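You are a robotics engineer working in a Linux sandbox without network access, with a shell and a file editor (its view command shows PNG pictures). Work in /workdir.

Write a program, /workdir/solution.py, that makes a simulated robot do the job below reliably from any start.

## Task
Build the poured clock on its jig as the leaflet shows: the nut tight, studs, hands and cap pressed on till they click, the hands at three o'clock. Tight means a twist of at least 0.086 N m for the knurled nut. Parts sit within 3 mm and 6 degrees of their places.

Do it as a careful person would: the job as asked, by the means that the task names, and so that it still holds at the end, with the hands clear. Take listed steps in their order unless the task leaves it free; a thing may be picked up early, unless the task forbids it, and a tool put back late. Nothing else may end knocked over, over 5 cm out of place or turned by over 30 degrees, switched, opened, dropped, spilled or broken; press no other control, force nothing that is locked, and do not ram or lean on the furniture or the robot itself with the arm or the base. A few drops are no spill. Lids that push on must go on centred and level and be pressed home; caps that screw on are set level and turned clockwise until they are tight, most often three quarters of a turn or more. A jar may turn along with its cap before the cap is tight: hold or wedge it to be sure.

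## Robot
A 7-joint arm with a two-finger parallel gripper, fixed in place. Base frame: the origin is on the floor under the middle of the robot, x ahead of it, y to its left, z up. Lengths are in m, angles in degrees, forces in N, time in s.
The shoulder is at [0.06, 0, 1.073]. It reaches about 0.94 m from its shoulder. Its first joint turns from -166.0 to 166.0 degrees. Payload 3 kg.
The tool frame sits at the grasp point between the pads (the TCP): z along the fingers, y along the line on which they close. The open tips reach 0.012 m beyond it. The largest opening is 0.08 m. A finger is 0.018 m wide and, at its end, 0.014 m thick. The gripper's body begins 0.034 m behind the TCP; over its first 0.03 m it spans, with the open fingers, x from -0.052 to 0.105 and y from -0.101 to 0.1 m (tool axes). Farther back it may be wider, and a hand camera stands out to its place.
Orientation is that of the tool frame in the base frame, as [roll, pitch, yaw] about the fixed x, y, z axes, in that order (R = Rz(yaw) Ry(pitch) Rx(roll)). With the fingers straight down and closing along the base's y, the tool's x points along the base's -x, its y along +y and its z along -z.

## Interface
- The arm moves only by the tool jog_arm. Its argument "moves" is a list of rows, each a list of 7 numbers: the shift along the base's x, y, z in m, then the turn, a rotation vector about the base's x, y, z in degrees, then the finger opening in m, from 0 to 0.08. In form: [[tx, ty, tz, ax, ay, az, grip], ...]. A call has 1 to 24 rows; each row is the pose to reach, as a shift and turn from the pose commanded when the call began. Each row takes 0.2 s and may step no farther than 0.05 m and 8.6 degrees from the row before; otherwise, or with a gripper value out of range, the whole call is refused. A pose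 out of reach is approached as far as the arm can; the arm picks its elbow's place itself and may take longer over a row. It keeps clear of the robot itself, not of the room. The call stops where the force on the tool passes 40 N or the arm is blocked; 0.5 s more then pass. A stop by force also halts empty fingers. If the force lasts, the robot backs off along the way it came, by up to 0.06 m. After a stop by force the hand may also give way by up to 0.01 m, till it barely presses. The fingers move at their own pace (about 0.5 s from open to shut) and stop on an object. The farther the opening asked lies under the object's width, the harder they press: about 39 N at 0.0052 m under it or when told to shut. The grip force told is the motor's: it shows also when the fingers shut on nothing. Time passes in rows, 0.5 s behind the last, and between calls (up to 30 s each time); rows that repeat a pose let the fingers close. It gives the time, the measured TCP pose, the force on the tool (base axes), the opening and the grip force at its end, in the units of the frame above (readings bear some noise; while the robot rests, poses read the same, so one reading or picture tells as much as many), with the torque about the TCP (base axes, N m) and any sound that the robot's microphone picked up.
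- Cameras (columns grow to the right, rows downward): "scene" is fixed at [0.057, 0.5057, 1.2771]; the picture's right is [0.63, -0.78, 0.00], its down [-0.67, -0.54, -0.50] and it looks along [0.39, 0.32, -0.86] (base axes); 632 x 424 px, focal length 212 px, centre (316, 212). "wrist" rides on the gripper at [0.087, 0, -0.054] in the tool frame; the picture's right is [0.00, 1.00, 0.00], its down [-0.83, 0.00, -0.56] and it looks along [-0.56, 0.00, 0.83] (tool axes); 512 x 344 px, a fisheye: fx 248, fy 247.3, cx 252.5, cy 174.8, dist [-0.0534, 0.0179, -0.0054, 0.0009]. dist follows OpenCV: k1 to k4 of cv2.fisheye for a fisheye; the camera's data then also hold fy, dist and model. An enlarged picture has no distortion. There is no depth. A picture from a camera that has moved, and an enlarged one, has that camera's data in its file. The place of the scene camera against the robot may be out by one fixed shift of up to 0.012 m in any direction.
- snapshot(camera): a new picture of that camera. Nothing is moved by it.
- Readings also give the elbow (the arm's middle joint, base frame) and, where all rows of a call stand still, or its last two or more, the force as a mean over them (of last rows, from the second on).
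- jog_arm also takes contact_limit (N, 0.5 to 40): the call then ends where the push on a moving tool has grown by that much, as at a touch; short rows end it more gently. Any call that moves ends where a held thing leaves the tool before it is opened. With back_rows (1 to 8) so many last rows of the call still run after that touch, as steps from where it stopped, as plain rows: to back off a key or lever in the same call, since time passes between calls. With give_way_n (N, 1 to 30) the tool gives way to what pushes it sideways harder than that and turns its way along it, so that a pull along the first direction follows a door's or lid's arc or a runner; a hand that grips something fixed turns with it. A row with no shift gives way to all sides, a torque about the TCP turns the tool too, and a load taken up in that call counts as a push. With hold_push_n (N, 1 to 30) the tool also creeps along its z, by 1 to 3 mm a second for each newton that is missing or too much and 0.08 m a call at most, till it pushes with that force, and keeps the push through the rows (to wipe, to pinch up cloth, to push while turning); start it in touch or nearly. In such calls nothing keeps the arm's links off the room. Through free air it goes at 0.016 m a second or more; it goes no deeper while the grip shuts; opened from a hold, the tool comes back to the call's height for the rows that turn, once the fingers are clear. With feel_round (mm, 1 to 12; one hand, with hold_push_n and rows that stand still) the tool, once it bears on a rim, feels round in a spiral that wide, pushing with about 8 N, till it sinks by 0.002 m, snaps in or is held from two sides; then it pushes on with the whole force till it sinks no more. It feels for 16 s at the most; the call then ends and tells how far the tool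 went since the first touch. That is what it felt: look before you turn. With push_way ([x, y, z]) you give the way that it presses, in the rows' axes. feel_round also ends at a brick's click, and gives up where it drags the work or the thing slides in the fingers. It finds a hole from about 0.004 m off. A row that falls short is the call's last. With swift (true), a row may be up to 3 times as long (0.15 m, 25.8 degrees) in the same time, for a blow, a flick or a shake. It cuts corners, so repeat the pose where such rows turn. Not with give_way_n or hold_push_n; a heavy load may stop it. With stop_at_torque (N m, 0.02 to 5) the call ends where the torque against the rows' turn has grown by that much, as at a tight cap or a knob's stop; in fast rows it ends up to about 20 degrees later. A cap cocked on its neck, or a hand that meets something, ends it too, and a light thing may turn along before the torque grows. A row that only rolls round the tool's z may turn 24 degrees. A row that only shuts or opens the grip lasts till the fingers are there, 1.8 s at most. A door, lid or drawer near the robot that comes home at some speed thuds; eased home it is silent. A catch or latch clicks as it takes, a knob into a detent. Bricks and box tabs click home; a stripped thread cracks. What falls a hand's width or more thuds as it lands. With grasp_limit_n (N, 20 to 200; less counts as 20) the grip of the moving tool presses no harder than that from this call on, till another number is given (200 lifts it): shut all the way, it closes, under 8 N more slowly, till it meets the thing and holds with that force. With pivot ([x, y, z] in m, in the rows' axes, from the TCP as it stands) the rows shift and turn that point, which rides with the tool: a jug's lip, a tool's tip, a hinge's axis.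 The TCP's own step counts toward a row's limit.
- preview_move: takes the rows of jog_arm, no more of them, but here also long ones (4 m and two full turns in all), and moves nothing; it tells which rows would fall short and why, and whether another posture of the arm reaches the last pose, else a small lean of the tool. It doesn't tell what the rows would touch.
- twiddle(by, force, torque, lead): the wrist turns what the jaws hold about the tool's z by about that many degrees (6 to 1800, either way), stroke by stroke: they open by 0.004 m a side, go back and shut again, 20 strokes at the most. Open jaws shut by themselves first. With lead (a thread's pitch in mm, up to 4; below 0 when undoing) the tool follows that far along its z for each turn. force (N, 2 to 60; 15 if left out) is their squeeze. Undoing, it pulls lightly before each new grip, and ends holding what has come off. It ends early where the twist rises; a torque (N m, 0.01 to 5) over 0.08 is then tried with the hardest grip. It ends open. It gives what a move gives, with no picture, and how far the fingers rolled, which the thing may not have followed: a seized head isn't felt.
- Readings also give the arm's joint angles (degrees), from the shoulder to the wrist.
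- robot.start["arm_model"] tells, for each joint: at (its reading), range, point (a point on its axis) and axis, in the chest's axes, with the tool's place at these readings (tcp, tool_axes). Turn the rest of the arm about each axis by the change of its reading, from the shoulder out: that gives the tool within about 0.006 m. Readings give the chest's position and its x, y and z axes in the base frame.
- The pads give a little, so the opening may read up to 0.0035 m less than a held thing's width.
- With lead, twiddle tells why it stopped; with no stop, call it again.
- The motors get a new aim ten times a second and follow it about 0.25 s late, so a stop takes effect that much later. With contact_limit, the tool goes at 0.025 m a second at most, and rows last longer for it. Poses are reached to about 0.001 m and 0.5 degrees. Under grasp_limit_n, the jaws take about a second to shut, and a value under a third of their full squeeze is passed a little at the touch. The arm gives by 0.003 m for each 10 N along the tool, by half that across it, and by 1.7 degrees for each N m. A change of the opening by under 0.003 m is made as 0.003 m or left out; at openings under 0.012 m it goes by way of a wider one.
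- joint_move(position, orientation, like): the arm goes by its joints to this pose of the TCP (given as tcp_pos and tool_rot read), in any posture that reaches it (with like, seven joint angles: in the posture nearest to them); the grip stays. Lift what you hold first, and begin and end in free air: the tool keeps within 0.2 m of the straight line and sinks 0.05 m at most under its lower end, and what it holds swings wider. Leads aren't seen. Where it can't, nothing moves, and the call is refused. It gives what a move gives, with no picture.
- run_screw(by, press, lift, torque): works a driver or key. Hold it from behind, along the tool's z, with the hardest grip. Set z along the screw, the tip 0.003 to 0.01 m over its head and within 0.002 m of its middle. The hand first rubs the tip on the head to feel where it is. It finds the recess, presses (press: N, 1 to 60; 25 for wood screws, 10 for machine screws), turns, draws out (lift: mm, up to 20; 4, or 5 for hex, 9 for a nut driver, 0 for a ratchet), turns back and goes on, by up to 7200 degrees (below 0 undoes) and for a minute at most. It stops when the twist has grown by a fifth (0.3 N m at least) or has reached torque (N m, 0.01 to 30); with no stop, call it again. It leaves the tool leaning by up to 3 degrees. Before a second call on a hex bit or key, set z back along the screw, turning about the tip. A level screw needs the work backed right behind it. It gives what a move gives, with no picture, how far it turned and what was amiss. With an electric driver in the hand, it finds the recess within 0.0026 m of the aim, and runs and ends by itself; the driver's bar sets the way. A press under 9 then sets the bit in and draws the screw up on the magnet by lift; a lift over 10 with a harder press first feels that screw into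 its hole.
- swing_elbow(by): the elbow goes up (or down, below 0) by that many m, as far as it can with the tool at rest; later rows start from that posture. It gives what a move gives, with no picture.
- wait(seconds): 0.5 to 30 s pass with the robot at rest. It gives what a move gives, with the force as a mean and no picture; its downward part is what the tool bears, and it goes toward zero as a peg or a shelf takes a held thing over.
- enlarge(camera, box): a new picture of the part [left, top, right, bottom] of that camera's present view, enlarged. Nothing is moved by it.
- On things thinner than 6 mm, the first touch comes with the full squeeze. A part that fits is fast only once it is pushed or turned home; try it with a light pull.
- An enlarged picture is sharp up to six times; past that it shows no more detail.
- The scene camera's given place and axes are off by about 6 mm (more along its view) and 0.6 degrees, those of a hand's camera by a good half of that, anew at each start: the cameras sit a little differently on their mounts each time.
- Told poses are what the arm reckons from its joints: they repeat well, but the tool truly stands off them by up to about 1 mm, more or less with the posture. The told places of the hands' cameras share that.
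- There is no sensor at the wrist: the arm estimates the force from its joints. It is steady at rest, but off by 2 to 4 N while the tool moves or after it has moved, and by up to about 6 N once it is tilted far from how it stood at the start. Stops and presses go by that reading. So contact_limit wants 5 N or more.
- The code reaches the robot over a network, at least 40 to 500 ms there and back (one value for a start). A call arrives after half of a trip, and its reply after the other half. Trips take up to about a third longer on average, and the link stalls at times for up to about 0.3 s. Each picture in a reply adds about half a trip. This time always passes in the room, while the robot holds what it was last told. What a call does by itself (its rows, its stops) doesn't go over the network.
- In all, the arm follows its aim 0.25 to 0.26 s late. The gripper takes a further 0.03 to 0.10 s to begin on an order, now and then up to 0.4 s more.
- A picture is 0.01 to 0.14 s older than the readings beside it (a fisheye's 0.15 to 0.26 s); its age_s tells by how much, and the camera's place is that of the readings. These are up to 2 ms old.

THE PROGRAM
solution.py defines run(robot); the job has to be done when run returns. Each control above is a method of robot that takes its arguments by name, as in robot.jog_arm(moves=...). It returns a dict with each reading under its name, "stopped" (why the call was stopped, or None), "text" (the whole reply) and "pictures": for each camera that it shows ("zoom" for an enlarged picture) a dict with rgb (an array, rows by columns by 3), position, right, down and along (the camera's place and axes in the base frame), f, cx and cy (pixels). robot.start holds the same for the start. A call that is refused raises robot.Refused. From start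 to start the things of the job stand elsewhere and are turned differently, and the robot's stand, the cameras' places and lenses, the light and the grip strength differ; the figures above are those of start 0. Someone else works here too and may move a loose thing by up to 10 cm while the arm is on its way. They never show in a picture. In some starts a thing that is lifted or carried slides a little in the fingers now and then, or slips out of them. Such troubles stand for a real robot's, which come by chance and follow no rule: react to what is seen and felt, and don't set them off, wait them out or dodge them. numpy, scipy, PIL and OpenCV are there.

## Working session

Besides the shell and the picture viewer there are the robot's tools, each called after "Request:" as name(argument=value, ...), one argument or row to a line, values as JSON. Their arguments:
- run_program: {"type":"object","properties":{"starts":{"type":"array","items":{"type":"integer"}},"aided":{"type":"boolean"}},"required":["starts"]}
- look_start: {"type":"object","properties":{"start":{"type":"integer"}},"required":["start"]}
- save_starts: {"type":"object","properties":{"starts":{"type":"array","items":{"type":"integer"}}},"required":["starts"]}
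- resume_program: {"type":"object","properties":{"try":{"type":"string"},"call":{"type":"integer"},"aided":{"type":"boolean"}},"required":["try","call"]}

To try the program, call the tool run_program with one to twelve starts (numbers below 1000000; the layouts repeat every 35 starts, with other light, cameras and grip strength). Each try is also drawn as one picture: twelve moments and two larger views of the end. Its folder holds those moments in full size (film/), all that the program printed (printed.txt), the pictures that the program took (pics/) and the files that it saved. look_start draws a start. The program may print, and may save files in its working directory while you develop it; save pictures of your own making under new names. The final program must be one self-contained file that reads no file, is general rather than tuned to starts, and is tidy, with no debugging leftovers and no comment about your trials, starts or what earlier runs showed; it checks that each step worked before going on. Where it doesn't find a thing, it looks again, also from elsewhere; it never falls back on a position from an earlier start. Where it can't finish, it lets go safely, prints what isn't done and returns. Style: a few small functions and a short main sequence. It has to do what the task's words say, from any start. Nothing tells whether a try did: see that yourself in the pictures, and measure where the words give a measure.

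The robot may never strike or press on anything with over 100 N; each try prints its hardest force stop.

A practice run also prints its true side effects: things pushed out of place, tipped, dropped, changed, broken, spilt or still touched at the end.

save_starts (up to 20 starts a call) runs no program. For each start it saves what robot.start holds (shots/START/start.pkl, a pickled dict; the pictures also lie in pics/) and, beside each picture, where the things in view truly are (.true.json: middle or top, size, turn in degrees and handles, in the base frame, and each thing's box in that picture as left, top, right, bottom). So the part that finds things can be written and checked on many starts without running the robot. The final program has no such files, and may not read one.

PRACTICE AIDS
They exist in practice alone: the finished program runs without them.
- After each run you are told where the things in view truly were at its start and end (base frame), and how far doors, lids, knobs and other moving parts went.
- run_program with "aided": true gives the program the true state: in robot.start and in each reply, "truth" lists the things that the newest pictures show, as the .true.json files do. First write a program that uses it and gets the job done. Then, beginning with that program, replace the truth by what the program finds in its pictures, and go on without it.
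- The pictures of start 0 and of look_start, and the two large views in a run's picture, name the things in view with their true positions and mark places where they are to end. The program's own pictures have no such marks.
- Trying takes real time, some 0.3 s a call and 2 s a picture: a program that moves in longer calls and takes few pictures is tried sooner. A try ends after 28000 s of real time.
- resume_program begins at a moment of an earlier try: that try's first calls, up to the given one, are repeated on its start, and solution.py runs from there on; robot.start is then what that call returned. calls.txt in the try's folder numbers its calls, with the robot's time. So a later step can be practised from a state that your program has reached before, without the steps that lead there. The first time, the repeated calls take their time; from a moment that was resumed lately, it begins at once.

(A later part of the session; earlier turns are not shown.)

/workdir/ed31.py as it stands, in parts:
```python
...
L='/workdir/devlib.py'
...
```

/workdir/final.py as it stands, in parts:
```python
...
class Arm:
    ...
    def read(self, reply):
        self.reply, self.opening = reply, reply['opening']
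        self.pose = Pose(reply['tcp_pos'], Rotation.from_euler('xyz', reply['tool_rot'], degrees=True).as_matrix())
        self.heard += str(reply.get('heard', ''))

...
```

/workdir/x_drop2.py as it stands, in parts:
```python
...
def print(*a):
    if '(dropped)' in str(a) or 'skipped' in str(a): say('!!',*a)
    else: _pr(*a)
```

Request:
run_program(
  starts=[114,118,119,121],
  aided=true,
)

```text
start 114: the program ran to its end; ended at 1588 s after 749 calls; force stops 2, the hardest at 43 N; side effects: none; picture: runs/046_start114/film.png
truly, at the start (base frame, m): clock movement middle [0.147, 0.443, 0.769], turned 146.0 degrees; heart clock face middle [0.112, 0.683, 0.776], turned -43.0 degrees; rubber washer middle [0.435, 0.231, 0.758], turned 136.0 degrees; brass washer middle [0.478, 0.189, 0.758], turned 136.0 degrees; gold hour stud middle [0.399, 0.493, 0.748], turned -77.0 degrees; gold hour stud middle [0.304, 0.361, 0.755], turned 100.0 degrees; gold hour stud middle [0.309, 0.328, 0.755], turned 100.0 degrees; gold hour stud middle [0.315, 0.296, 0.755], turned 100.0 degrees; white hour stud middle [0.436, 0.518, 0.748], turned -143.0 degrees; white hour stud middle [0.45, 0.552, 0.748], turned -102.0 degrees; white hour stud middle [0.44, 0.428, 0.748], turned 67.0 degrees; white hour stud middle [0.444, 0.591, 0.748], turned 131.0 degrees; white hour stud middle [0.369, 0.372, 0.755], turned 100.0 degrees; white hour stud middle [0.375, 0.339, 0.755], turned 100.0 degrees; knurled nut middle [0.469, 0.267, 0.761], turned 136.0 degrees; hour hand middle [0.512, 0.295, 0.76], turned -44.0 degrees
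truly, at the end (base frame, m): heart clock face middle [0.268, 0.55, 0.781], turned -47.0 degrees; gold hour stud middle [0.229, 0.513, 0.786], turned -60.0 degrees; gold hour stud middle [0.316, 0.596, 0.786], turned 99.0 degrees; gold hour stud middle [0.314, 0.511, 0.786], turned 83.0 degrees; gold hour stud middle [0.232, 0.598, 0.786], turned 134.0 degrees; white hour stud middle [0.214, 0.541, 0.786], turned -128.0 degrees; white hour stud middle [0.215, 0.572, 0.786], turned -105.0 degrees; white hour stud middle [0.287, 0.496, 0.786], turned -124.0 degrees; white hour stud middle [0.256, 0.497, 0.786], turned -158.0 degrees; white hour stud middle [0.259, 0.613, 0.786], turned 143.0 degrees; white hour stud middle [0.331, 0.568, 0.786], turned 114.0 degrees; white hour stud middle [0.33, 0.537, 0.786], turned 99.0 degrees; white hour stud middle [0.29, 0.612, 0.786], turned 34.0 degrees; knurled nut middle [0.272, 0.555, 0.79], turned 147.0 degrees; hour hand middle [0.284, 0.543, 0.8], turned -46.0 degrees; minute hand middle [0.29, 0.571, 0.807], turned -47.0 degrees
[68] seat_movement: it did not find its way in
[490] set_stud: it slipped out of the fingers
[719] set_cap: it slipped out of the fingers

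start 118: the program ran to its end; ended at 1709 s after 814 calls; force stops 1, the hardest at 40 N; side effects: none; picture: runs/046_start118/film.png
truly, at the start (base frame, m): clock movement middle [0.104, 0.485, 0.769], turned -84.0 degrees; heart clock face middle [0.028, 0.738, 0.776], turned -83.0 degrees; rubber washer middle [0.344, 0.264, 0.758], turned 132.0 degrees; brass washer middle [0.384, 0.22, 0.758], turned 132.0 degrees; gold hour stud middle [0.275, 0.489, 0.748], turned -92.0 degrees; gold hour stud middle [0.267, 0.377, 0.748], turned -164.0 degrees; gold hour stud middle [0.333, 0.416, 0.748], turned -4.0 degrees; gold hour stud middle [0.404, 0.405, 0.755], turned 135.0 degrees; knurled nut middle [0.381, 0.298, 0.761], turned 132.0 degrees; hour hand middle [0.426, 0.323, 0.76], turned -48.0 degrees; minute hand middle [0.498, 0.316, 0.76], turned -48.0 degrees
truly, at the end (base frame, m): heart clock face middle [0.233, 0.586, 0.781], turned -46.0 degrees; gold hour stud middle [0.194, 0.548, 0.786], turned 136.0 degrees; gold hour stud middle [0.279, 0.547, 0.786], turned -150.0 degrees; gold hour stud middle [0.28, 0.632, 0.786], turned 9.0 degrees; gold hour stud middle [0.195, 0.633, 0.786], turned 163.0 degrees; white hour stud middle [0.295, 0.605, 0.786], turned 166.0 degrees; white hour stud middle [0.295, 0.574, 0.786], turned 95.0 degrees; white hour stud middle [0.221, 0.532, 0.786], turned 49.0 degrees; white hour stud middle [0.179, 0.575, 0.786], turned 178.0 degrees; white hour stud middle [0.222, 0.648, 0.786], turned -36.0 degrees; white hour stud middle [0.253, 0.648, 0.786], turned -61.0 degrees; white hour stud middle [0.252, 0.532, 0.786], turned 106.0 degrees; white hour stud middle [0.179, 0.607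, 0.786], turned 165.0 degrees; knurled nut middle [0.237, 0.59, 0.79], turned 174.0 degrees; hour hand middle [0.248, 0.578, 0.8], turned -46.0 degrees; minute hand middle [0.254, 0.605, 0.807], turned -48.0 degrees
[124] clear_studs: it is no longer where it was
[163] clear_studs: it slipped out of the fingers
[187] clear_studs: it slipped out of the fingers
[262] put_washer: it slipped out of the fingers
[579] set_stud: it slipped out of the fingers

start 119: the program ran to its end; ended at 1396 s after 671 calls; force stops 0; side effects: none; picture: runs/046_start119/film.png
truly, at the start (base frame, m): clock movement middle [0.118, 0.392, 0.769], turned 76.0 degrees; heart clock face middle [0.072, 0.693, 0.776], turned -45.0 degrees; rubber washer middle [0.473, 0.228, 0.758], turned 136.0 degrees; brass washer middle [0.516, 0.186, 0.758], turned 136.0 degrees; gold hour stud middle [0.362, 0.355, 0.755], turned 136.0 degrees; gold hour stud middle [0.416, 0.521, 0.748], turned 50.0 degrees; gold hour stud middle [0.41, 0.309, 0.755], turned 136.0 degrees; gold hour stud middle [0.434, 0.286, 0.755], turned 136.0 degrees; white hour stud middle [0.385, 0.378, 0.755], turned 136.0 degrees; white hour stud middle [0.462, 0.438, 0.748], turned 56.0 degrees; white hour stud middle [0.433, 0.333, 0.755], turned 136.0 degrees; white hour stud middle [0.457, 0.31, 0.755], turned 136.0 degrees; white hour stud middle [0.435, 0.492, 0.748], turned 160.0 degrees; white hour stud middle [0.504, 0.402, 0.748], turned -7.0 degrees; white hour stud middle [0.558, 0.383, 0.748], turned -149.0 degrees; white hour stud middle [0.53, 0.369, 0.748], turned -135.0 degrees
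truly, at the end (base frame, m): heart clock face middle [0.268, 0.48, 0.781], turned -46.0 degrees; gold hour stud middle [0.231, 0.528, 0.786], turned 163.0 degrees; gold hour stud middle [0.229, 0.443, 0.786], turned 51.0 degrees; gold hour stud middle [0.314, 0.441, 0.786], turned -174.0 degrees; gold hour stud middle [0.316, 0.526, 0.786], turned -179.0 degrees; white hour stud middle [0.258, 0.543, 0.786], turned 112.0 degrees; white hour stud middle [0.256, 0.427, 0.786], turned 27.0 degrees; white hour stud middle [0.289, 0.542, 0.786], turned 125.0 degrees; white hour stud middle [0.214, 0.47, 0.786], turned -149.0 degrees; white hour stud middle [0.215, 0.501, 0.786], turned 176.0 degrees; white hour stud middle [0.287, 0.426, 0.786], turned -6.0 degrees; white hour stud middle [0.33, 0.468, 0.786], turned 151.0 degrees; white hour stud middle [0.331, 0.499, 0.786], turned -75.0 degrees; knurled nut middle [0.272, 0.485, 0.79], turned 159.0 degrees; hour hand middle [0.284, 0.473, 0.8], turned -47.0 degrees; minute hand middle [0.289, 0.501, 0.807], turned -47.0 degrees

start 121: the program ran to its end; ended at 1489 s after 703 calls; force stops 0; side effects: none; picture: runs/046_start121/film.png
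truly, at the start (base frame, m): clock movement middle [0.428, 0.531, 0.769], turned -51.0 degrees; heart clock face middle [0.598, 0.519, 0.776], turned -88.0 degrees; rubber washer middle [0.419, -0.063, 0.758], turned 89.0 degrees; brass washer middle [0.418, -0.123, 0.758], turned 89.0 degrees; gold hour stud middle [0.447, 0.093, 0.755], turned 89.0 degrees; gold hour stud middle [0.447, 0.06, 0.755], turned 89.0 degrees; gold hour stud middle [0.446, 0.027, 0.755], turned 89.0 degrees; gold hour stud middle [0.446, -0.006, 0.755], turned 89.0 degrees; white hour stud middle [0.479, 0.027, 0.755], turned 89.0 degrees; white hour stud middle [0.698, -0.062, 0.748], turned 33.0 degrees; knurled nut middle [0.469, -0.064, 0.761], turned 89.0 degrees; hour hand middle [0.519, -0.076, 0.76], turned -91.0 degrees; minute hand middle [0.567, -0.13, 0.76], turned -91.0 degrees; centre cap middle [0.468, -0.124, 0.763], turned 89.0 degrees
truly, at the end (base frame, m): heart clock face middle [0.579, 0.251, 0.781], turned -90.0 degrees; gold hour stud middle [0.586, 0.311, 0.786], turned 92.0 degrees; gold hour stud middle [0.585, 0.191, 0.786], turned 44.0 degrees; gold hour stud middle [0.646, 0.25, 0.786], turned 55.0 degrees; gold hour stud middle [0.526, 0.251, 0.786], turned 105.0 degrees; white hour stud middle [0.555, 0.199, 0.786], turned 58.0 degrees; white hour stud middle [0.638, 0.28, 0.786], turned 19.0 degrees; white hour stud middle [0.534, 0.281, 0.786], turned 135.0 degrees; white hour stud middle [0.637, 0.22, 0.786], turned 45.0 degrees; white hour stud middle [0.616, 0.302, 0.786], turned -46.0 degrees; white hour stud middle [0.615, 0.199, 0.786], turned 67.0 degrees; white hour stud middle [0.556, 0.303, 0.786], turned 147.0 degrees; white hour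 stud middle [0.533, 0.221, 0.786], turned 140.0 degrees; knurled nut middle [0.585, 0.251, 0.79], turned 106.0 degrees; hour hand middle [0.585, 0.234, 0.8], turned -90.0 degrees; minute hand middle [0.609, 0.251, 0.807], turned -89.0 degrees
[336] set_stud: it is no longer where it was
[475] set_stud: it slipped out of the fingers
```

```bash
cd /workdir && cp final.py solution.py && for s in 114 118; do echo "=== $s"; grep -n -B12 -A6 -i "passed\|40 N\|over 40\|blocked" runs/046_start$s/log.txt | cut -c1-230 | head -70; done; tail -1 runs/046_start11*/log.txt
```

```text
=== 114
31-[35 48]   fit measure_jig nest [16, 17] [0.2639 0.5642 0.763 ] yaw -45.3 tilt 0.0 q 0.17 moved [-1.3 -3.4 -0. ] 0.3 
32-[35 48]   fit measure_jig nest [16, 17] [0.2665 0.5616 0.7629] yaw -45.3 tilt 0.0 q 0.21 moved [-2.7 -6.  -0.1] 0.3 
33-[35 48]   fit measure_jig nest [16, 17] [0.2755 0.5632 0.763 ] yaw -44.5 tilt 0.0 q 0.12 moved [ 2.3 -4.4 -0. ] 0.5 
34-[35 48]   fit measure_jig nest [16, 17] [0.2793 0.5621 0.7627] yaw -45.4 tilt 0.0 q 0.29 moved [ 2.1 -5.4 -0.3] 0.4 
35-[35 48]   fit measure_jig nest [16, 17] [0.2805 0.5634 0.7628] yaw -45.2 tilt 0.0 q 0.27 moved [-0.7 -4.1 -0.2] 0.2 
36-[35 48] == seat_movement real 69 cpu 12
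37-[41 65]   fit examine movement 0 [19, 20] [0.1529 0.4525 0.7566] yaw 55.8 tilt 0.0 q 0.89 | true [-5.9 -9.5 12.4] yaw 146.0 tilt 0 z [0.74, 0.798]
38-[41 65]   grip at [-0.011 -0.157  0.757] yaw -4 lean 0 shift 0 tips 3.0 w 0.008 clear [23. 20. 47. 26. 84.] over -319
39-[43 68]   fit grasp movement [19, 20, 21] [0.1532 0.4523 0.7566] yaw 145.7 tilt 1.0 q 0.83 moved [ 0.3 -0.1  0. ] 1.0 | true [-6.2 -9.3 12.4] yaw 146.0 tilt 0 z [0.74, 0.798]
40-[43 68]   fit grasp movement [21] [0.1536 0.4528 0.7564] yaw 145.9 tilt 0.8 q 0.89 moved [ 0.4  0.5 -0.2] 0.3 | true [-6.6 -9.8 12.6] yaw 146.0 tilt 0 z [0.74, 0.798]
41-[49 82]   fit take_aim movement [22] [0.2733 0.5556 0.8026] yaw -46.5 tilt 0.4 q 0.24 moved [ 0.1 -0.2  0.3] 1.3 | true [  3.7   3.4 -10.6] yaw -53.0 tilt 0 z [0.763, 0.821]
42-[49 82]   held [-0.2289 -0.     14.9992] w 0.004 40.9 aim-pose [-0.4681 -0.3115 -5.4174] [30, 39, 39, 115, -38, 40, -116]
43:[51 85]    # jog_arm [0.2736, 0.5579, 0.8137] F [-1.0, -2.0, 6.9] w 0.004 stopped in row 2: the force on the tool passed its limit at 43 N (the  
44-[52 102]    # jog_arm [0.2765, 0.557, 0.8121] F [-1.0, 4.8, 7.9] w 0.004  {'the tool went since the first touch': [0.0027, -0.0009, -0.0016]}
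45-[53 103]    # jog_arm [0.2763, 0.5566, 0.8121] F [0.1, 1.2, 4.1] w 0.004 stopped in row 2: touch; the commanded pose now lies on the row's line 
46-[54 103]   fit take_aim movement [23] [0.2762 0.5567 0.7965] yaw -47.6 tilt 2.0 q 0.14 moved [-0.1  0.1 -0.6] 3.1 | true [ 2.8  3.3 -6.5] yaw -45.0 tilt 4 z [0.758, 0.821]
47-[54 103]   held [-0.2289 -0.     14.9992] w 0.004 40.6 aim-pose [0. 0. 0.] [31, 40, 38, 114, -40, 39, -115]
48-[56 106]    # jog_arm [0.2756, 0.5571, 0.8117] F [-1.2, -2.9, 6.0] w 0.0044 stopped in row 2: touch; the commanded pose now lies on the row's line 
49-[57 120]    # jog_arm [0.2754, 0.5557, 0.81] F [0.0, 1.6, 3.6] w 0.004 stopped in row 3: it sank and bears again, or is held from two sides;  {'the tool went since the first touch': [-0.0001, -0.0015, -0.0019]}
--
124-[247 446]   fit examine nut 0 [81, 82] [0.4698 0.2674 0.7608] yaw -0.1 tilt 0.0 q 0.97 | true [-0.8 -0.4  0.2] yaw 136.0 tilt 0 z [0.757, 0.765]
125-[247 446]   grip at [ 0.343 -0.062  0.761] yaw -30 lean 0 shift 0 tips -3.0 w 0.0218 clear [177. 163. 116. 181. 116.] over -292
126-[249 453]   fit grasp nut [81, 82, 83] [0.4698 0.2673 0.7608] yaw 0.0 tilt 0.6 q 0.99 moved [-0.  -0.1 -0. ] 0.6 | true [-0.8 -0.3  0.2] yaw 136.0 tilt 0 z [0.757, 0.765]
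127-[249 453]   fit grasp nut [83] [0.4697 0.2672 0.7608] yaw 0.0 tilt 0.7 q 0.99 moved [-0.1 -0.1  0. ] 0.1 | true [-0.7 -0.2  0.2] yaw 136.0 tilt 0 z [0.757, 0.765]
128-[255 466]   fit take_aim nut [84] [0.272  0.5554 0.8347] yaw 44.7 tilt 0.2 q 0.80 moved [-0.   0.1  0.2] 0.1 | true [ 0.  -0.4  0.3] yaw 170.0 tilt 0 z [0.831, 0.839]
129-[255 466]   held [0.1834 0.028  9.1751] w 0.0196 41.6 aim-pose [ 0.342  -0.2672  0.3657] [58, 28, 12, 118, -9, 36, 16]
130-[257 471]   lowered: tool-goal [ 0.2717 -0.1262  0.1245] F [-2.1, 0.5, 3.5]
131-[258 472] == tighten_nut real 609 cpu 38
132-[263 520]    # twiddle [0.273, 0.5547, 0.7991] F [-0.3, -1.0, 2.9] w 0.0344  {'fingers rolled': 720.0, 'strokes': 5}
133-[267 575]    # twiddle [0.2724, 0.5546, 0.7993] F [-1.3, -1.4, 1.6] w 0.032  {'fingers rolled': 720.0, 'strokes': 6}
134-[271 620]    # twiddle [0.2721, 0.555, 0.7993] F [-0.3, 0.1, 0.4] w 0.034  {'fingers rolled': 720.0, 'strokes': 5}
135-[275 638]    # twiddle [0.2725, 0.5553, 0.8019] F [-1.0, -0.4, -0.4] w 0.0328 the twist at the wrist rose to the torque asked for {'fingers rolled': 11.0, 'strokes': 2}
136:[279 652]    # twiddle [0.2727, 0.5554, 0.8007] F [-0.8, -1.0, 1.1] w 0.0208 the force on the tool passed its limit at 40 N (the readings are from  {'fingers rolled': 32.0, 'strokes': 1}
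137-[283 670]    # twiddle [0.2725, 0.5554, 0.8015] F [0.2, -0.9, 0.8] w 0.032 the twist at the wrist rose to the torque asked for {'fingers rolled': 44.0, 'strokes': 2}
138-[287 684]    # twiddle [0.2724, 0.5552, 0.8015] F [-0.7, 0.7, 1.2] w 0.032  {'fingers rolled': 90.0, 'strokes': 2}
139-[291 698]    # twiddle [0.2722, 0.5552, 0.8011] F [-1.1, 0.8, 1.1] w 0.032  {'fingers rolled': 90.0, 'strokes': 2}
140-[295 714]    # twiddle [0.2727, 0.555, 0.8012] F [-1.2, 0.0, 1.1] w 0.032 the twist at the wrist rose to the torque asked for {'fingers rolled': 2.0, 'strokes': 2}
141-[302 724]   fit find_nut nut [85, 86] [0.2725 0.5556 0.7903] yaw 0.0 tilt 0.1 q 0.83 moved [ 0.1  0.6 -0. ] 0.1 | true [-0.5 -0.6 -0.3] yaw 147.0 tilt 0 z [0.786, 0.794]
142-[302 724] == measure_face real 1012 cpu 39
=== 118
133-[250 450] == put_washer brass washer real 531 cpu 37
134-[256 460]   fit examine brass washer 0 [86, 87] [0.3849 0.219  0.7576] yaw -0.1 tilt 0.0 q 1.00 | true [-0.9  1.   0.4] yaw 132.0 tilt 0 z [0.757, 0.759]
135-[256 460]   grip at [ 0.367 -0.158  0.758] yaw -30 lean 0 shift 0 tips -2.3 w 0.02 clear [218. 212. 171. 190. 164.] over -386
136-[258 466]   fit grasp brass washer [86, 87, 88] [0.3848 0.2188 0.7577] yaw -0.2 tilt 1.4 q 0.99 moved [-0.1 -0.2  0.1] 1.4 | true [-0.8  1.2  0.3] yaw 132.0 tilt 0 z [0.757, 0.759]
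137-[258 466]   fit grasp brass washer [88] [0.3847 0.2187 0.7579] yaw -0.1 tilt 1.4 q 1.00 moved [-0.1 -0.2  0.1] 0.1 | true [-0.7  1.3  0.1] yaw 132.0 tilt 0 z [0.757, 0.759]
138-[262 478]    # jog_arm [0.2859, 0.4679, 0.7948] F [-1.4, -0.9, 0.2] w 0.0162 stopped in row 20: the held thing left the tool; the commanded pose is 
139-[262 478] !! put_washer: it slipped out of the fingers
140-[264 480] == put_washer brass washer real 563 cpu 42
141-[272 489]   fit examine brass washer 0 [91, 92] [0.2935 0.4449 0.7406] yaw -0.2 tilt 0.0 q 1.00 | true [-0.5  0.1  0.4] yaw 155.0 tilt 0 z [0.74, 0.742]
142-[272 489]   grip at [ 0.142 -0.063  0.741] yaw 30 lean 0 shift 0 tips -2.3 w 0.02 clear [14. 11. 13. 14. 62.] over -275
143-[274 496]   fit grasp brass washer [91, 92, 93] [0.2936 0.4449 0.7404] yaw -0.3 tilt 0.6 q 1.00 moved [ 0.1  0.  -0.2] 0.7 | true [-0.6  0.1  0.6] yaw 155.0 tilt 0 z [0.74, 0.742]
144-[274 496]   fit grasp brass washer [93] [0.2937 0.4447 0.7406] yaw -0.3 tilt 0.7 q 1.00 moved [ 0.  -0.2  0.2] 0.0 | true [-0.7  0.3  0.4] yaw 155.0 tilt 0 z [0.74, 0.742]
145:[276 501]    # jog_arm [0.2935, 0.4451, 0.7524] F [0.7, 1.0, 2.6] w 0.0238 stopped in row 1: the force on the tool passed its limit at 40 N (the  
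146-[279 506]   fit take_aim brass washer [94] [0.2382 0.5914 0.8305] yaw -14.7 tilt 1.6 q 0.75 moved [-0.2 -0.3 -0.6] 1.9 | true [-1.2 -1.4  1.5] yaw 128.0 tilt 0 z [0.831, 0.833]
147-[279 506]   held [ 0.5656 -0.0149 12.6368] w 0.0184 3.9 aim-pose [-0.2337 -0.4505  0.3659] [72, 30, 2, 112, -1, 38, 14]
148-[281 511]   lowered: tool-goal [ 0.1009 -0.0678 -0.314 ] F [-0.4, 0.8, 3.0]
149-[286 518]    # jog_arm [0.2378, 0.5912, 0.7987] F [-0.1, 0.5, 2.1] w 0.0122 stopped in row 8: touch; the commanded pose now lies on the row's line 
150-[286 518]   touch -0.0
151-[286 518] == start_nut real 610 cpu 47tail: option used in invalid context -- 1
```

```bash
cd /workdir && sed -n '/== seat_movement/,/== clear_studs/p' runs/046_start114/log.txt | cut -c1-230; echo; sed -n '/== set_hand hour/,/== set_cap/p' runs/046_start118/log.txt | grep -v "fit on_sp" | cut -c1-230
```

```text
[35 48] == seat_movement real 69 cpu 12
[41 65]   fit examine movement 0 [19, 20] [0.1529 0.4525 0.7566] yaw 55.8 tilt 0.0 q 0.89 | true [-5.9 -9.5 12.4] yaw 146.0 tilt 0 z [0.74, 0.798]
[41 65]   grip at [-0.011 -0.157  0.757] yaw -4 lean 0 shift 0 tips 3.0 w 0.008 clear [23. 20. 47. 26. 84.] over -319
[43 68]   fit grasp movement [19, 20, 21] [0.1532 0.4523 0.7566] yaw 145.7 tilt 1.0 q 0.83 moved [ 0.3 -0.1  0. ] 1.0 | true [-6.2 -9.3 12.4] yaw 146.0 tilt 0 z [0.74, 0.798]
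[43 68]   fit grasp movement [21] [0.1536 0.4528 0.7564] yaw 145.9 tilt 0.8 q 0.89 moved [ 0.4  0.5 -0.2] 0.3 | true [-6.6 -9.8 12.6] yaw 146.0 tilt 0 z [0.74, 0.798]
[49 82]   fit take_aim movement [22] [0.2733 0.5556 0.8026] yaw -46.5 tilt 0.4 q 0.24 moved [ 0.1 -0.2  0.3] 1.3 | true [  3.7   3.4 -10.6] yaw -53.0 tilt 0 z [0.763, 0.821]
[49 82]   held [-0.2289 -0.     14.9992] w 0.004 40.9 aim-pose [-0.4681 -0.3115 -5.4174] [30, 39, 39, 115, -38, 40, -116]
[51 85]    # jog_arm [0.2736, 0.5579, 0.8137] F [-1.0, -2.0, 6.9] w 0.004 stopped in row 2: the force on the tool passed its limit at 43 N (the  
[52 102]    # jog_arm [0.2765, 0.557, 0.8121] F [-1.0, 4.8, 7.9] w 0.004  {'the tool went since the first touch': [0.0027, -0.0009, -0.0016]}
[53 103]    # jog_arm [0.2763, 0.5566, 0.8121] F [0.1, 1.2, 4.1] w 0.004 stopped in row 2: touch; the commanded pose now lies on the row's line 
[54 103]   fit take_aim movement [23] [0.2762 0.5567 0.7965] yaw -47.6 tilt 2.0 q 0.14 moved [-0.1  0.1 -0.6] 3.1 | true [ 2.8  3.3 -6.5] yaw -45.0 tilt 4 z [0.758, 0.821]
[54 103]   held [-0.2289 -0.     14.9992] w 0.004 40.6 aim-pose [0. 0. 0.] [31, 40, 38, 114, -40, 39, -115]
[56 106]    # jog_arm [0.2756, 0.5571, 0.8117] F [-1.2, -2.9, 6.0] w 0.0044 stopped in row 2: touch; the commanded pose now lies on the row's line 
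[57 120]    # jog_arm [0.2754, 0.5557, 0.81] F [0.0, 1.6, 3.6] w 0.004 stopped in row 3: it sank and bears again, or is held from two sides;  {'the tool went since the first touch': [-0.0001, -0.0015, -0.0019]}
[58 121]    # jog_arm [0.2761, 0.5564, 0.8093] F [0.1, 3.4, 3.1] w 0.004 stopped in row 3: touch; the commanded pose now lies on the row's line 
[59 121]   fit take_aim movement [24] [0.2761 0.5564 0.7962] yaw -47.3 tilt 3.0 q 0.15 moved [ 0.  -0.1  1.9] 2.9 | true [ 2.9  4.6 -9.2] yaw -45.0 tilt 1 z [0.758, 0.817]
[59 121]   held [-0.2289 -0.     14.9992] w 0.004 41.2 aim-pose [0. 0. 0.] [30, 40, 38, 115, -40, 38, -114]
[61 124]    # jog_arm [0.2758, 0.5568, 0.8092] F [1.6, 2.6, 1.6] w 0.004 stopped in row 2: touch; the commanded pose now lies on the row's line 
[62 129]    # jog_arm [0.276, 0.5585, 0.8091] F [-0.3, -1.3, 3.6] w 0.004 stopped in row 3: it sank and bears again, or is held from two sides;  {'the tool went since the first touch': [0.0002, 0.0022, -0.0002]}
[63 130]    # jog_arm [0.2761, 0.5587, 0.8092] F [0.3, -0.6, 2.2] w 0.004 stopped in row 2: touch; the commanded pose now lies on the row's line 
[64 130]   fit take_aim movement [25] [0.2754 0.5588 0.7932] yaw -45.1 tilt 7.4 q 0.22 moved [-0.4  0.5 -1. ] 7.2 | true [ 3.6  4.2 -6.2] yaw -45.0 tilt 0 z [0.758, 0.816]
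[64 130]   held [-0.2289 -0.     14.9992] w 0.004 41.2 aim-pose [0. 0. 0.] [31, 41, 39, 113, -39, 41, -116]
[66 133]    # jog_arm [0.2756, 0.558, 0.8091] F [1.1, -2.9, 3.3] w 0.004 stopped in row 2: touch; the commanded pose now lies on the row's line 
[67 139]    # jog_arm [0.2765, 0.5563, 0.8098] F [0.1, 1.3, -0.1] w 0.004 stopped in row 3: it sank and bears again, or is held from two sides;  {'the tool went since the first touch': [0.0013, -0.0015, 0.0006]}
[68 140]    # jog_arm [0.2762, 0.5568, 0.8093] F [0.3, 0.2, 0.1] w 0.004 stopped in row 2: touch; the commanded pose now lies on the row's line 
[68 140] !! seat_movement: it did not find its way in
[69 144]    # jog_arm [0.1961, 0.4881, 0.8285] F [0.6, -0.2, 1.6] w 0.0 stopped in row 17: the held thing left the tool; the commanded pose is 
[71 147] == seat_movement real 198 cpu 15
[75 151]   fit spindle_in_nest spindle [26, 27] [0.2732 0.5554 0.7745] yaw -45.3 tilt 0.0 q 0.10 moved [ 0.6 -0.   0.5] 0.0 
[115 201]   fit examine movement 0 [46, 47] [0.2757 0.5433 0.7795] yaw 81.4 tilt 0.0 q 0.88 | true [ 9.3 -2.3 12.5] yaw -98.0 tilt 0 z [0.763, 0.821]
[115 201]   grip at [ 0.011 -0.006  0.78 ] yaw 7 lean 0 shift 0 tips 3.0 w 0.008 clear [ 57.  54.  42.  49. 107.] over -203
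[117 203]   fit grasp movement [46, 47, 48] [0.2757 0.5433 0.7795] yaw -98.5 tilt 0.3 q 0.81 moved [ 0.   0.1 -0.1] 0.3 | true [ 9.3 -2.3 12.5] yaw -98.0 tilt 0 z [0.763, 0.821]
[117 203]   fit grasp movement [48] [0.2757 0.5435 0.7793] yaw -98.5 tilt 0.2 q 0.69 moved [ 0.   0.2 -0.2] 0.1 | true [ 9.3 -2.5 12.7] yaw -98.0 tilt 0 z [0.763, 0.821]
[122 213]   fit take_aim movement [49] [0.2723 0.5557 0.7964] yaw -45.5 tilt 0.3 q 0.60 moved [-0.2  0.4  0.1] 0.5 | true [ 7.7  5.3 12.6] yaw -45.0 tilt 0 z [0.779, 0.838]
[122 213]   held [-0.1976  0.0854 14.6986] w 0.0068 41.0 aim-pose [ 0.068   0.1093 -0.3781] [41, 35, 28, 116, -27, 35, -18]
[124 217]    # jog_arm [0.2734, 0.556, 0.7943] F [-0.6, 0.7, 3.0] w 0.0068 stopped in row 7: touch; the commanded pose now lies on the row's line 
[125 226]    # jog_arm [0.2718, 0.5554, 0.7897] F [0.8, 0.6, 3.2] w 0.0068 stopped in row 3: it sank and bears again, or is held from two sides;  {'the tool went since the first touch': [-0.0016, -0.0005, -0.0046]}
[125 226]   lowered: tool-goal [ 0.      0.     -0.3976] F [0.8, 0.6, 3.2]
[131 234]   fit spindle_in_nest spindle [50, 51] [0.2724 0.555  0.7732] yaw -45.3 tilt 0.0 q 0.96 moved [-0.1 -0.4 -0.8] 0.0 
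[136 244]    # jog_arm [0.2729, 0.5554, 0.7865] F [-0.2, -0.8, 1.6] w 0.016 stopped in row 4: touch; the commanded pose now lies on the row's line 
[136 244]   touch 0.5
[136 244] == clear_studs real 319 cpu 20

[709 1514] == set_hand hour hand 3 real 2110 cpu 158
[715 1527]   fit examine white stud 0 [196, 197] [0.4146 0.3334 0.7631] yaw -0.0 tilt 0.0 q 0.56 
[715 1527]   fit examine hour hand 0 [196, 197] [0.4153 0.3343 0.7602] yaw -48.9 tilt 0.0 q 0.97 | true [ 10.7 -11.3  -0.2] yaw -48.0 tilt 0 z [0.757, 0.763]
[715 1527]   fit examine white stud 90 [196, 197] [0.4151 0.3343 0.7635] yaw -53.1 tilt 0.0 q 0.60 
[715 1527]   fit examine white stud 57 [196, 197] [0.4151 0.3344 0.7634] yaw -56.4 tilt 0.0 q 0.63 
[715 1527]   grip at [ 0.306 -0.055  0.76 ] yaw 86 lean 0 shift 0 tips -2.5 w 0.014 clear [187. 173. 110. 151. 122.] over -294
[717 1535]   fit grasp hour hand [196, 197, 198] [0.4153 0.3346 0.7599] yaw -48.0 tilt 1.5 q 0.99 moved [ 0.   0.3 -0.3] 1.8 | true [ 10.7 -11.6   0.1] yaw -48.0 tilt 0 z [0.757, 0.763]
[717 1535]   fit grasp hour hand [198] [0.4155 0.3348 0.7601] yaw -47.9 tilt 1.5 q 1.00 moved [0.2 0.2 0.2] 0.2 | true [ 10.5 -11.8  -0.1] yaw -48.0 tilt 0 z [0.757, 0.763]
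[722 1547]   fit take_aim hour hand [199] [0.2375 0.5891 0.8339] yaw -45.6 tilt 0.8 q 0.92 moved [ 0.2  0.  -0.1] 0.8 
[722 1547]   held [-0.0131 -0.1908  9.2704] w 0.0129 27.0 aim-pose [ 0.4399 -0.0056  0.008 ] [60, 31, 14, 113, -12, 38, -53]
[724 1552]   lowered: tool-goal [0.2865 0.4445 1.6305] F [-0.8, -0.6, 4.7]
[730 1560]   on_spindle hour hand (array([0.028 , 0.3512, 1.3993]), np.float64(-0.9), np.float64(0.95), '')
[732 1566]   fit grasp hour hand [200, 201, 202] [0.2378 0.5897 0.8003] yaw -46.1 tilt 1.5 q 0.92 moved [ 0.   0.3 -0.3] 1.6 
[732 1566]   fit grasp hour hand [202] [0.2379 0.5898 0.8006] yaw -46.1 tilt 1.4 q 0.97 moved [0.1 0.1 0.3] 0.1 
[736 1574]    # jog_arm [0.2382, 0.5901, 0.8101] F [-1.4, -2.4, 12.1] w 0.0129  
[737 1575]    # jog_arm [0.2382, 0.5904, 0.81] F [-0.6, -3.7, 17.7] w 0.0129  
[738 1576]    # jog_arm [0.2381, 0.5903, 0.8086] F [-2.2, -3.2, 20.2] w 0.0129  {'heard': 'snap'}
[739 1577]   pressed True [ 0.0238  0.1069 -0.2888]
[745 1586]   on_spindle hour hand (array([ 0.4161,  0.3337, -0.1725]), np.float64(-0.8), np.float64(0.96), '')
[745 1586] == set_hand minute hand 12 real 2206 cpu 170
[751 1598]   fit examine white stud 0 [206, 207] [0.4799 0.2978 0.7633] yaw 0.1 tilt 0.0 q 0.59 
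[751 1598]   fit examine hour hand 0 [206, 207] [0.481  0.2987 0.76  ] yaw 41.3 tilt 0.0 q 0.78 
[751 1598]   fit examine minute hand 0 [206, 207] [0.4809 0.2988 0.7597] yaw 42.1 tilt 0.0 q 1.00 | true [17.1 17.2  0.3] yaw -48.0 tilt 0 z [0.757, 0.763]
[751 1598]   fit examine white stud 90 [206, 207] [0.4805 0.2986 0.7626] yaw 40.2 tilt 0.0 q 0.56 
[751 1598]   fit examine white stud 57 [206, 207] [0.4807 0.2986 0.7623] yaw 51.2 tilt 0.0 q 0.61 
[751 1598]   grip at [ 0.378 -0.033  0.76 ] yaw -3 lean 0 shift 0 tips -2.5 w 0.014 clear [178. 175. 163. 133. 127.] over -266
[753 1603]   fit grasp minute hand [206, 207, 208] [0.4808 0.2988 0.7603] yaw 42.0 tilt 1.4 q 1.00 moved [-0.2  0.   0.6] 1.4 | true [17.2 17.2 -0.3] yaw -48.0 tilt 0 z [0.757, 0.763]
[753 1603]   fit grasp minute hand [208] [0.4807 0.2989 0.7604] yaw 42.0 tilt 1.5 q 1.00 moved [-0.1  0.1  0. ] 0.1 | true [17.3 17.1 -0.4] yaw -48.0 tilt 0 z [0.757, 0.763]
[759 1618]   fit take_aim minute hand [209] [0.2381 0.5892 0.8337] yaw 44.5 tilt 0.4 q 0.41 moved [-0.  -0.  -0.4] 0.5 
[759 1618]   held [ 0.2053  0.0135 10.1078] w 0.0129 26.7 aim-pose [-0.0228  0.11   -0.1036] [81, 30, -8, 112, 7, 38, 25]
[761 1622]   lowered: tool-goal [-0.309   0.4446  0.9922] F [-0.3, 0.8, 4.3]
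[767 1628]   on_spindle minute hand (array([-0.9832, -0.1081, -1.7536]), np.float64(-1.0), np.float64(0.7), '')
[769 1631]   fit grasp minute hand [210, 211, 212] [0.2376 0.589  0.804 ] yaw 44.0 tilt 0.4 q 0.71 moved [ 0.5 -0.3 -0.8] 0.9 
[769 1631]   fit grasp minute hand [212] [0.2376 0.5889 0.8039] yaw 44.0 tilt 0.4 q 0.71 moved [-0.1 -0.  -0.1] 0.0 
[773 1639]   pressed False [-0.0125  0.441  -2.5137]
[778 1646]    # jog_arm [0.2374, 0.5892, 0.823] F [-0.6, 0.4, 2.6] w 0.0065 stopped in row 7: touch; the commanded pose now lies on the row's line 
[778 1646]   touch 1.4
[779 1648]    # jog_arm [0.2375, 0.5894, 0.8228] F [-1.4, -2.5, 10.7] w 0.0065  
[780 1649]    # jog_arm [0.2376, 0.5896, 0.8227] F [-1.3, -1.2, 15.6] w 0.0065  
[781 1650]    # jog_arm [0.2374, 0.5895, 0.8218] F [-1.3, -3.1, 19.3] w 0.0065  {'heard': 'snap'}
[782 1651]   pressed True [-0.4 -0.5  0.3]
[787 1656]   on_spindle minute hand (array([-0.3446, -0.3602, -0.6115]), np.float64(-2.0), np.float64(0.79), '')
[787 1656] == set_cap real 2304 cpu 181
```

```bash
cd /workdir && for d in runs/044_* runs/045_*; do echo -n "$d: "; awk '{ if ($4=="twiddle") printf "%.0f ", $2-p; p=$2 } END {print ""}' $d/calls.txt; done; for s in 114 118 119 121; do grep -h "twiddle" runs/046_start$s/log.txt | cut -c1-200; echo; done; grep -h "passed its limit" runs/0[34]*/log.txt | awk '{print $4}' | sort | uniq -c
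```

```text
runs/044_start101: 40 48 40 15 15 14 
runs/044_start102: 39 48 40 12 12 15 
runs/044_start103: 40 48 40 14 14 15 
runs/044_start104: 40 49 40 13 12 12 
runs/044_start105: 41 49 40 12 12 12 
runs/044_start106: 48 48 48 12 12 13 
runs/044_start107: 40 48 40 14 12 15 
runs/044_start108: 39 48 40 11 13 11 
runs/044_start109: 39 48 40 11 8 11 16 11 
runs/044_start110: 40 48 39 11 15 13 
runs/044_start111: 40 48 48 12 8 16 
runs/044_start112: 40 47 40 12 14 11 
runs/045_start113: 39 47 39 11 12 14 
runs/045_start114: 39 49 40 14 12 12 
runs/045_start115: 39 48 48 12 15 16 15 
runs/045_start116: 39 49 39 14 12 18 14 
runs/045_start117: 40 48 40 12 14 11 
runs/045_start118: 39 48 39 14 9 9 14 11 
runs/045_start119: 41 48 40 12 16 12 
runs/045_start120: 39 48 40 12 14 15 
runs/045_start121: 39 47 39 11 14 11 
runs/045_start122: 48 48 48 12 15 15 
runs/045_start123: 40 48 40 15 12 15 
runs/045_start124: 39 47 39 11 15 16 
[263 520]    # twiddle [0.273, 0.5547, 0.7991] F [-0.3, -1.0, 2.9] w 0.0344  {'fingers rolled': 720.0, 'strokes': 5}
[267 575]    # twiddle [0.2724, 0.5546, 0.7993] F [-1.3, -1.4, 1.6] w 0.032  {'fingers rolled': 720.0, 'strokes': 6}
[271 620]    # twiddle [0.2721, 0.555, 0.7993] F [-0.3, 0.1, 0.4] w 0.034  {'fingers rolled': 720.0, 'strokes': 5}
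[275 638]    # twiddle [0.2725, 0.5553, 0.8019] F [-1.0, -0.4, -0.4] w 0.0328 the twist at the wrist rose to the torque asked for {'fingers rolled': 11.0, 'strokes': 2}
[279 652]    # twiddle [0.2727, 0.5554, 0.8007] F [-0.8, -1.0, 1.1] w 0.0208 the force on the tool passed its limit at 40 N (the readings are from  {'fingers rolled': 32.0, 'strokes': 1}
[283 670]    # twiddle [0.2725, 0.5554, 0.8015] F [0.2, -0.9, 0.8] w 0.032 the twist at the wrist rose to the torque asked for {'fingers rolled': 44.0, 'strokes': 2}
[287 684]    # twiddle [0.2724, 0.5552, 0.8015] F [-0.7, 0.7, 1.2] w 0.032  {'fingers rolled': 90.0, 'strokes': 2}
[291 698]    # twiddle [0.2722, 0.5552, 0.8011] F [-1.1, 0.8, 1.1] w 0.032  {'fingers rolled': 90.0, 'strokes': 2}
[295 714]    # twiddle [0.2727, 0.555, 0.8012] F [-1.2, 0.0, 1.1] w 0.032 the twist at the wrist rose to the torque asked for {'fingers rolled': 2.0, 'strokes': 2}

[309 602]    # twiddle [0.2384, 0.5901, 0.7994] F [-1.1, 1.0, 0.8] w 0.0321  {'fingers rolled': 720.0, 'strokes': 5}
[313 657]    # twiddle [0.2377, 0.5901, 0.7998] F [0.4, 0.5, 0.7] w 0.034  {'fingers rolled': 720.0, 'strokes': 6}
[317 701]    # twiddle [0.2392, 0.5903, 0.7992] F [-1.3, 0.5, 1.2] w 0.034  {'fingers rolled': 720.0, 'strokes': 5}
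[321 722]    # twiddle [0.2374, 0.591, 0.801] F [-1.2, 0.1, 0.8] w 0.0338 the twist at the wrist rose to the torque asked for {'fingers rolled': 46.0, 'strokes': 2}
[325 738]    # twiddle [0.2375, 0.5915, 0.8009] F [-0.4, 1.0, 1.9] w 0.0332 the twist at the wrist rose to the torque asked for {'fingers rolled': 21.0, 'strokes': 2}
[329 758]    # twiddle [0.2378, 0.5905, 0.8014] F [-0.3, 0.4, 1.4] w 0.0338  {'fingers rolled': 90.0, 'strokes': 3}
[333 780]    # twiddle [0.2378, 0.5905, 0.8014] F [-0.8, -0.4, 1.9] w 0.033  {'fingers rolled': 90.0, 'strokes': 3}
[337 797]    # twiddle [0.2378, 0.5908, 0.8013] F [0.1, 0.6, 1.0] w 0.0338 the twist at the wrist rose to the torque asked for {'fingers rolled': 22.0, 'strokes': 2}

[186 366]    # twiddle [0.2718, 0.4837, 0.7974] F [-0.5, 0.8, 1.5] w 0.0319  {'fingers rolled': 720.0, 'strokes': 5}
[190 422]    # twiddle [0.2718, 0.4837, 0.7983] F [-0.2, 1.2, 0.3] w 0.0343  {'fingers rolled': 720.0, 'strokes': 6}
[194 467]    # twiddle [0.2717, 0.483, 0.7997] F [-0.6, 0.8, -0.1] w 0.0329  {'fingers rolled': 720.0, 'strokes': 5}
[198 486]    # twiddle [0.2716, 0.4844, 0.8017] F [0.3, -0.2, -0.5] w 0.0338 the twist at the wrist rose to the torque asked for {'fingers rolled': 2.0, 'strokes': 2}
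[202 502]    # twiddle [0.2717, 0.4838, 0.8011] F [-1.4, -0.3, -0.3] w 0.0338 the twist at the wrist rose to the torque asked for {'fingers rolled': 22.0, 'strokes': 2}
[206 521]    # twiddle [0.2716, 0.4839, 0.8019] F [-2.2, 1.3, -0.3] w 0.0338 the twist at the wrist rose to the torque asked for {'fingers rolled': 49.0, 'strokes': 2}

[188 384]    # twiddle [0.5852, 0.2499, 0.7997] F [0.0, -1.7, -0.8] w 0.0343  {'fingers rolled': 720.0, 'strokes': 5}
[192 439]    # twiddle [0.5844, 0.2495, 0.7986] F [-1.1, 0.2, -1.2] w 0.032  {'fingers rolled': 720.0, 'strokes': 6}
[196 482]    # twiddle [0.5847, 0.2498, 0.7982] F [0.1, -2.3, 0.4] w 0.0338  {'fingers rolled': 720.0, 'strokes': 5}
[200 501]    # twiddle [0.5848, 0.2504, 0.801] F [-0.4, 0.8, -1.2] w 0.0328 the twist at the wrist rose to the torque asked for {'fingers rolled': 12.0, 'strokes': 2}
[204 520]    # twiddle [0.5841, 0.2497, 0.8015] F [0.1, -0.7, -0.8] w 0.033 the twist at the wrist rose to the torque asked for {'fingers rolled': 60.0, 'strokes': 2}
[208 539]    # twiddle [0.5848, 0.2505, 0.801] F [1.3, -0.7, -1.5] w 0.033 the twist at the wrist rose to the torque asked for {'fingers rolled': 60.0, 'strokes': 2}

     36 jog_arm
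      1 twiddle
```

```bash
cd /workdir && for f in runs/03[5-9]*/log.txt runs/04*/log.txt; do python3 - "$f" <<'E'
import sys,re
f=sys.argv[1]; L=open(f).read().split('\n'); step=''
for i,l in enumerate(L):
    if '== ' in l: step=l.split('== ')[1].split(' real')[0]
    if 'passed its limit' in l:
        print(f.split('/')[1],step,'|',re.sub(r'\s+',' ',l)[:130],'| prev:',re.sub(r'\s+',' ',L[i-1])[:70])
E
done; grep -n "" runs/046_start118/calls.txt | sed -n '270,280p'
```

```text
037_start44 set_stud 5 | [374 824] # jog_arm [0.3744, 0.3388, 0.7702] F [0.3, -0.2, 0.3] w 0.0104 stopped in row 3: the force on the tool passed its limit  | prev: [372 820] fit grasp white stud [101] [0.3745 0.3382 0.7587] yaw 0.4 ti
037_start48 put_washer brass washer | [241 421] # jog_arm [0.3216, 0.3751, 0.7528] F [-1.2, 0.7, -0.6] w 0.0234 stopped in row 1: the force on the tool passed its limit | prev: [239 416] fit grasp brass washer [83] [0.3211 0.3746 0.7408] yaw -0.6 
037_start48 set_stud 3 | [336 753] # jog_arm [0.3333, 0.416, 0.7632] F [-3.0, 0.5, 0.6] w 0.0132 stopped in row 2: the force on the tool passed its limit a | prev: [334 747] fit grasp gold stud [102] [0.3327 0.416 0.7515] yaw -0.4 til
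037_start86 set_stud 1 | [318 766] # jog_arm [0.6996, -0.0616, 0.7655] F [-1.6, 0.1, 0.2] w 0.0106 stopped in row 4: the force on the tool passed its limit | prev: [316 760] fit grasp white stud [84] [ 0.6974 -0.0622 0.7515] yaw -0.2 
039_start22 set_stud 5 | [385 925] # jog_arm [0.6046, -0.0161, 0.7696] F [-0.5, 0.7, 2.0] w 0.0104 stopped in row 4: the force on the tool passed its limit | prev: [383 919] fit grasp white stud [101] [ 0.6044 -0.0162 0.7585] yaw 0.1 
039_start44 set_stud 4 | [352 774] # jog_arm [0.3699, 0.3714, 0.7696] F [0.9, -0.5, -1.0] w 0.0108 stopped in row 3: the force on the tool passed its limit | prev: [350 765] fit grasp white stud [94] [0.3692 0.3711 0.7589] yaw 0.2 til
039_start61 clear_studs | [80 134] # jog_arm [0.4048, 0.5462, 0.7627] F [0.6, 0.8, 1.2] w 0.0134 stopped in row 4: the force on the tool passed its limit at | prev: [78 124] fit grasp gold stud [31] [0.4058 0.5459 0.7513] yaw -0.6 tilt
039_start62 clear_studs | [84 150] # jog_arm [0.5728, 0.1543, 0.7758] F [-2.0, -0.2, 4.7] w 0.0007 stopped in row 3: the force on the tool passed its limit  | prev: [83 146] # jog_arm [0.5724, 0.1568, 0.7756] F [0.0, 0.3, 0.9] w 0.0156
041_start77 stand_up  | [568 1242] # jog_arm [0.5024, 0.1517, 0.7552] F [0.4, -1.4, 2.0] w 0.0198 stopped in row 15: the force on the tool passed its limi | prev: [567 1238] fit grasp white stud(90) [155] [0.5108 0.1497 0.746 ] yaw -
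041_start78 set_stud 3 | [304 702] # jog_arm [0.5462, -0.2778, 0.7971] F [0.8, -0.3, 1.4] w 0.0229 stopped in row 1: the force on the tool passed its limit | prev: [303 701] pressed False [ 0.5588 -0.4779 -2.2096]
041_start78 stand_up  | [531 1097] # jog_arm [0.4623, -0.1029, 0.7549] F [-0.9, -0.7, 2.2] w 0.0118 stopped in row 1: the force on the tool passed its lim | prev: [529 1092] fit grasp white stud(90) [137] [ 0.4654 -0.11 0.7464] yaw -
041_start88 stand_up  | [553 1433] # jog_arm [0.4627, -0.036, 0.7553] F [-3.4, 1.0, -0.4] w 0.0198 stopped in row 15: the force on the tool passed its lim | prev: [552 1428] fit grasp white stud(90) [150] [ 0.4676 -0.0444 0.745 ] yaw
042_start73 stand_up  | [817 1763] # jog_arm [0.4515, 0.1494, 0.7555] F [2.1, -0.2, 1.7] w 0.0207 stopped in row 1: the force on the tool passed its limit | prev: [816 1762] lowered: tool-goal [-0.2982 0.0733 1.8103] F [1.3, 0.2, 1.7
042_start76 put_washer rubber washer | [357 611] # jog_arm [0.5102, -0.0147, 0.7528] F [-0.3, 0.7, 0.0] w 0.0322 stopped in row 1: the force on the tool passed its limit | prev: [355 606] fit grasp rubber washer [127] [ 0.5097 -0.0148 0.7406] yaw 0
042_start83 seat_movement | [75 121] # jog_arm [0.2279, 0.5907, 0.8224] F [-1.8, 0.0, 3.2] w 0.0059 stopped in row 16: the force on the tool passed its limit  | prev: [74 117] DROP movement at [-0.002 -0.015 0.829]
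042_start83 set_stud 4 | [864 1709] # jog_arm [0.4541, 0.4499, 0.7699] F [1.1, 1.9, -0.8] w 0.0109 stopped in row 2: the force on the tool passed its limit | prev: [862 1704] fit grasp white stud [249] [0.4535 0.4496 0.759 ] yaw 0.0 t
042_start83 set_hand minute hand 12 | [1313 2504] # jog_arm [0.2382, 0.5904, 0.8137] F [-1.1, -0.2, -1.0] w 0.017 stopped in row 1: the force on the tool passed its lim | prev: [1311 2499] fit grasp minute hand [376] [0.2376 0.5902 0.8033] yaw 42.
042_start85 set_stud 2 | [568 1315] # jog_arm [0.3089, 0.4467, 0.7798] F [1.1, 3.1, 2.0] w 0.0107 stopped in row 3: the force on the tool passed its limit  | prev: [566 1310] fit grasp white stud [160] [0.3084 0.4444 0.7658] yaw 0.3 t
042_start86 stand_up  | [906 1888] # jog_arm [0.5523, 0.0742, 0.7548] F [-2.2, -3.0, 4.8] w 0.0 stopped in row 3: the force on the tool passed its limit a | prev: [904 1883] fit grasp hour hand [253] [0.5522 0.0943 0.7436] yaw -90.8 
042_start87 stand_up  | [673 1537] # jog_arm [0.3634, 0.6079, 0.7666] F [-0.3, 0.3, 0.3] w 0.0308 stopped in row 1: the force on the tool passed its limit | prev: [672 1536] !! set_stud: the fingers met something
042_start90 set_stud 3 | [465 1010] # jog_arm [0.3485, 0.5461, 0.7978] F [1.0, 1.7, 1.1] w 0.0236 stopped in row 1: the force on the tool passed its limit  | prev: [464 1009] pressed False [ 0.2355 0.429 -1.5555]
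043_start1 stand_up  | [359 784] # jog_arm [0.2011, 0.5478, 0.7524] F [1.4, 1.2, 2.3] w 0.0174 stopped in row 2: the force on the tool passed its limit a | prev: [358 783] lowered: tool-goal [0.1777 0.1219 0.7044] F [1.0, -0.7, 4.2]
043_start1 stand_up  | [483 1048] # jog_arm [0.2015, 0.5504, 0.7954] F [0.7, -2.8, 3.0] w 0.0165 stopped in row 16: the force on the tool passed its limi | prev: [482 1044] grip at [ 0.011 -0.184 0.745] yaw 78 lean 42 shift -30 tips
043_start1 stand_up  | [538 1152] # jog_arm [0.2057, 0.5493, 0.8006] F [1.1, -3.1, 2.6] w 0.0165 stopped in row 17: the force on the tool passed its limi | prev: [537 1147] grip at [ 0.011 -0.184 0.744] yaw 78 lean 46 shift -35 tips
043_start1 stand_up  | [595 1258] # jog_arm [0.2049, 0.5499, 0.7969] F [0.3, -1.2, 3.6] w 0.0165 stopped in row 16: the force on the tool passed its limi | prev: [594 1253] grip at [ 0.011 -0.184 0.745] yaw 78 lean 45 shift -35 tips
043_start1 set_hand hour hand 3 | [652 1361] # jog_arm [0.1803, 0.5887, 0.7979] F [2.1, -1.5, 3.3] w 0.0214 stopped in row 19: the force on the tool passed its limi | prev: [651 1353] grip at [ 0.011 -0.185 0.747] yaw 90 lean 47 shift -5 tips 
043_start1 stand_up  | [714 1473] # jog_arm [0.1865, 0.5685, 0.8001] F [1.1, -1.2, 1.9] w 0.0165 stopped in row 17: the force on the tool passed its limi | prev: [713 1468] grip at [ 0.011 -0.184 0.745] yaw 85 lean 39 shift -24 tips
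043_start4 seat_movement | [86 143] # jog_arm [0.3048, 0.3729, 0.7521] F [-2.2, -1.8, 5.4] w 0.0313 stopped in row 1: the force on the tool passed its limit  | prev: [84 138] fit grasp rubber washer [32] [0.3083 0.369 0.7408] yaw -0.1 t
046_start114 seat_movement | [51 85] # jog_arm [0.2736, 0.5579, 0.8137] F [-1.0, -2.0, 6.9] w 0.004 stopped in row 2: the force on the tool passed its limit at | prev: [49 82] held [-0.2289 -0. 14.9992] w 0.004 40.9 aim-pose [-0.4681 -0.3
046_start114 tighten_nut | [279 652] # twiddle [0.2727, 0.5554, 0.8007] F [-0.8, -1.0, 1.1] w 0.0208 the force on the tool passed its limit at 40 N (the read | prev: [275 638] # twiddle [0.2725, 0.5553, 0.8019] F [-1.0, -0.4, -0.4] w 0.
046_start118 put_washer brass washer | [276 501] # jog_arm [0.2935, 0.4451, 0.7524] F [0.7, 1.0, 2.6] w 0.0238 stopped in row 1: the force on the tool passed its limit a | prev: [274 496] fit grasp brass washer [93] [0.2937 0.4447 0.7406] yaw -0.3 
270:270 487.4 s enlarge
271:271 489.1 s jog_arm
272:272 489.3 s enlarge
273:273 496.0 s jog_arm
274:274 496.3 s enlarge
275:275 499.9 s jog_arm
276:276 501.0 s jog_arm
277:277 502.5 s jog_arm
278:278 506.0 s jog_arm
279:279 506.2 s enlarge
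280:280 507.9 s jog_arm
```

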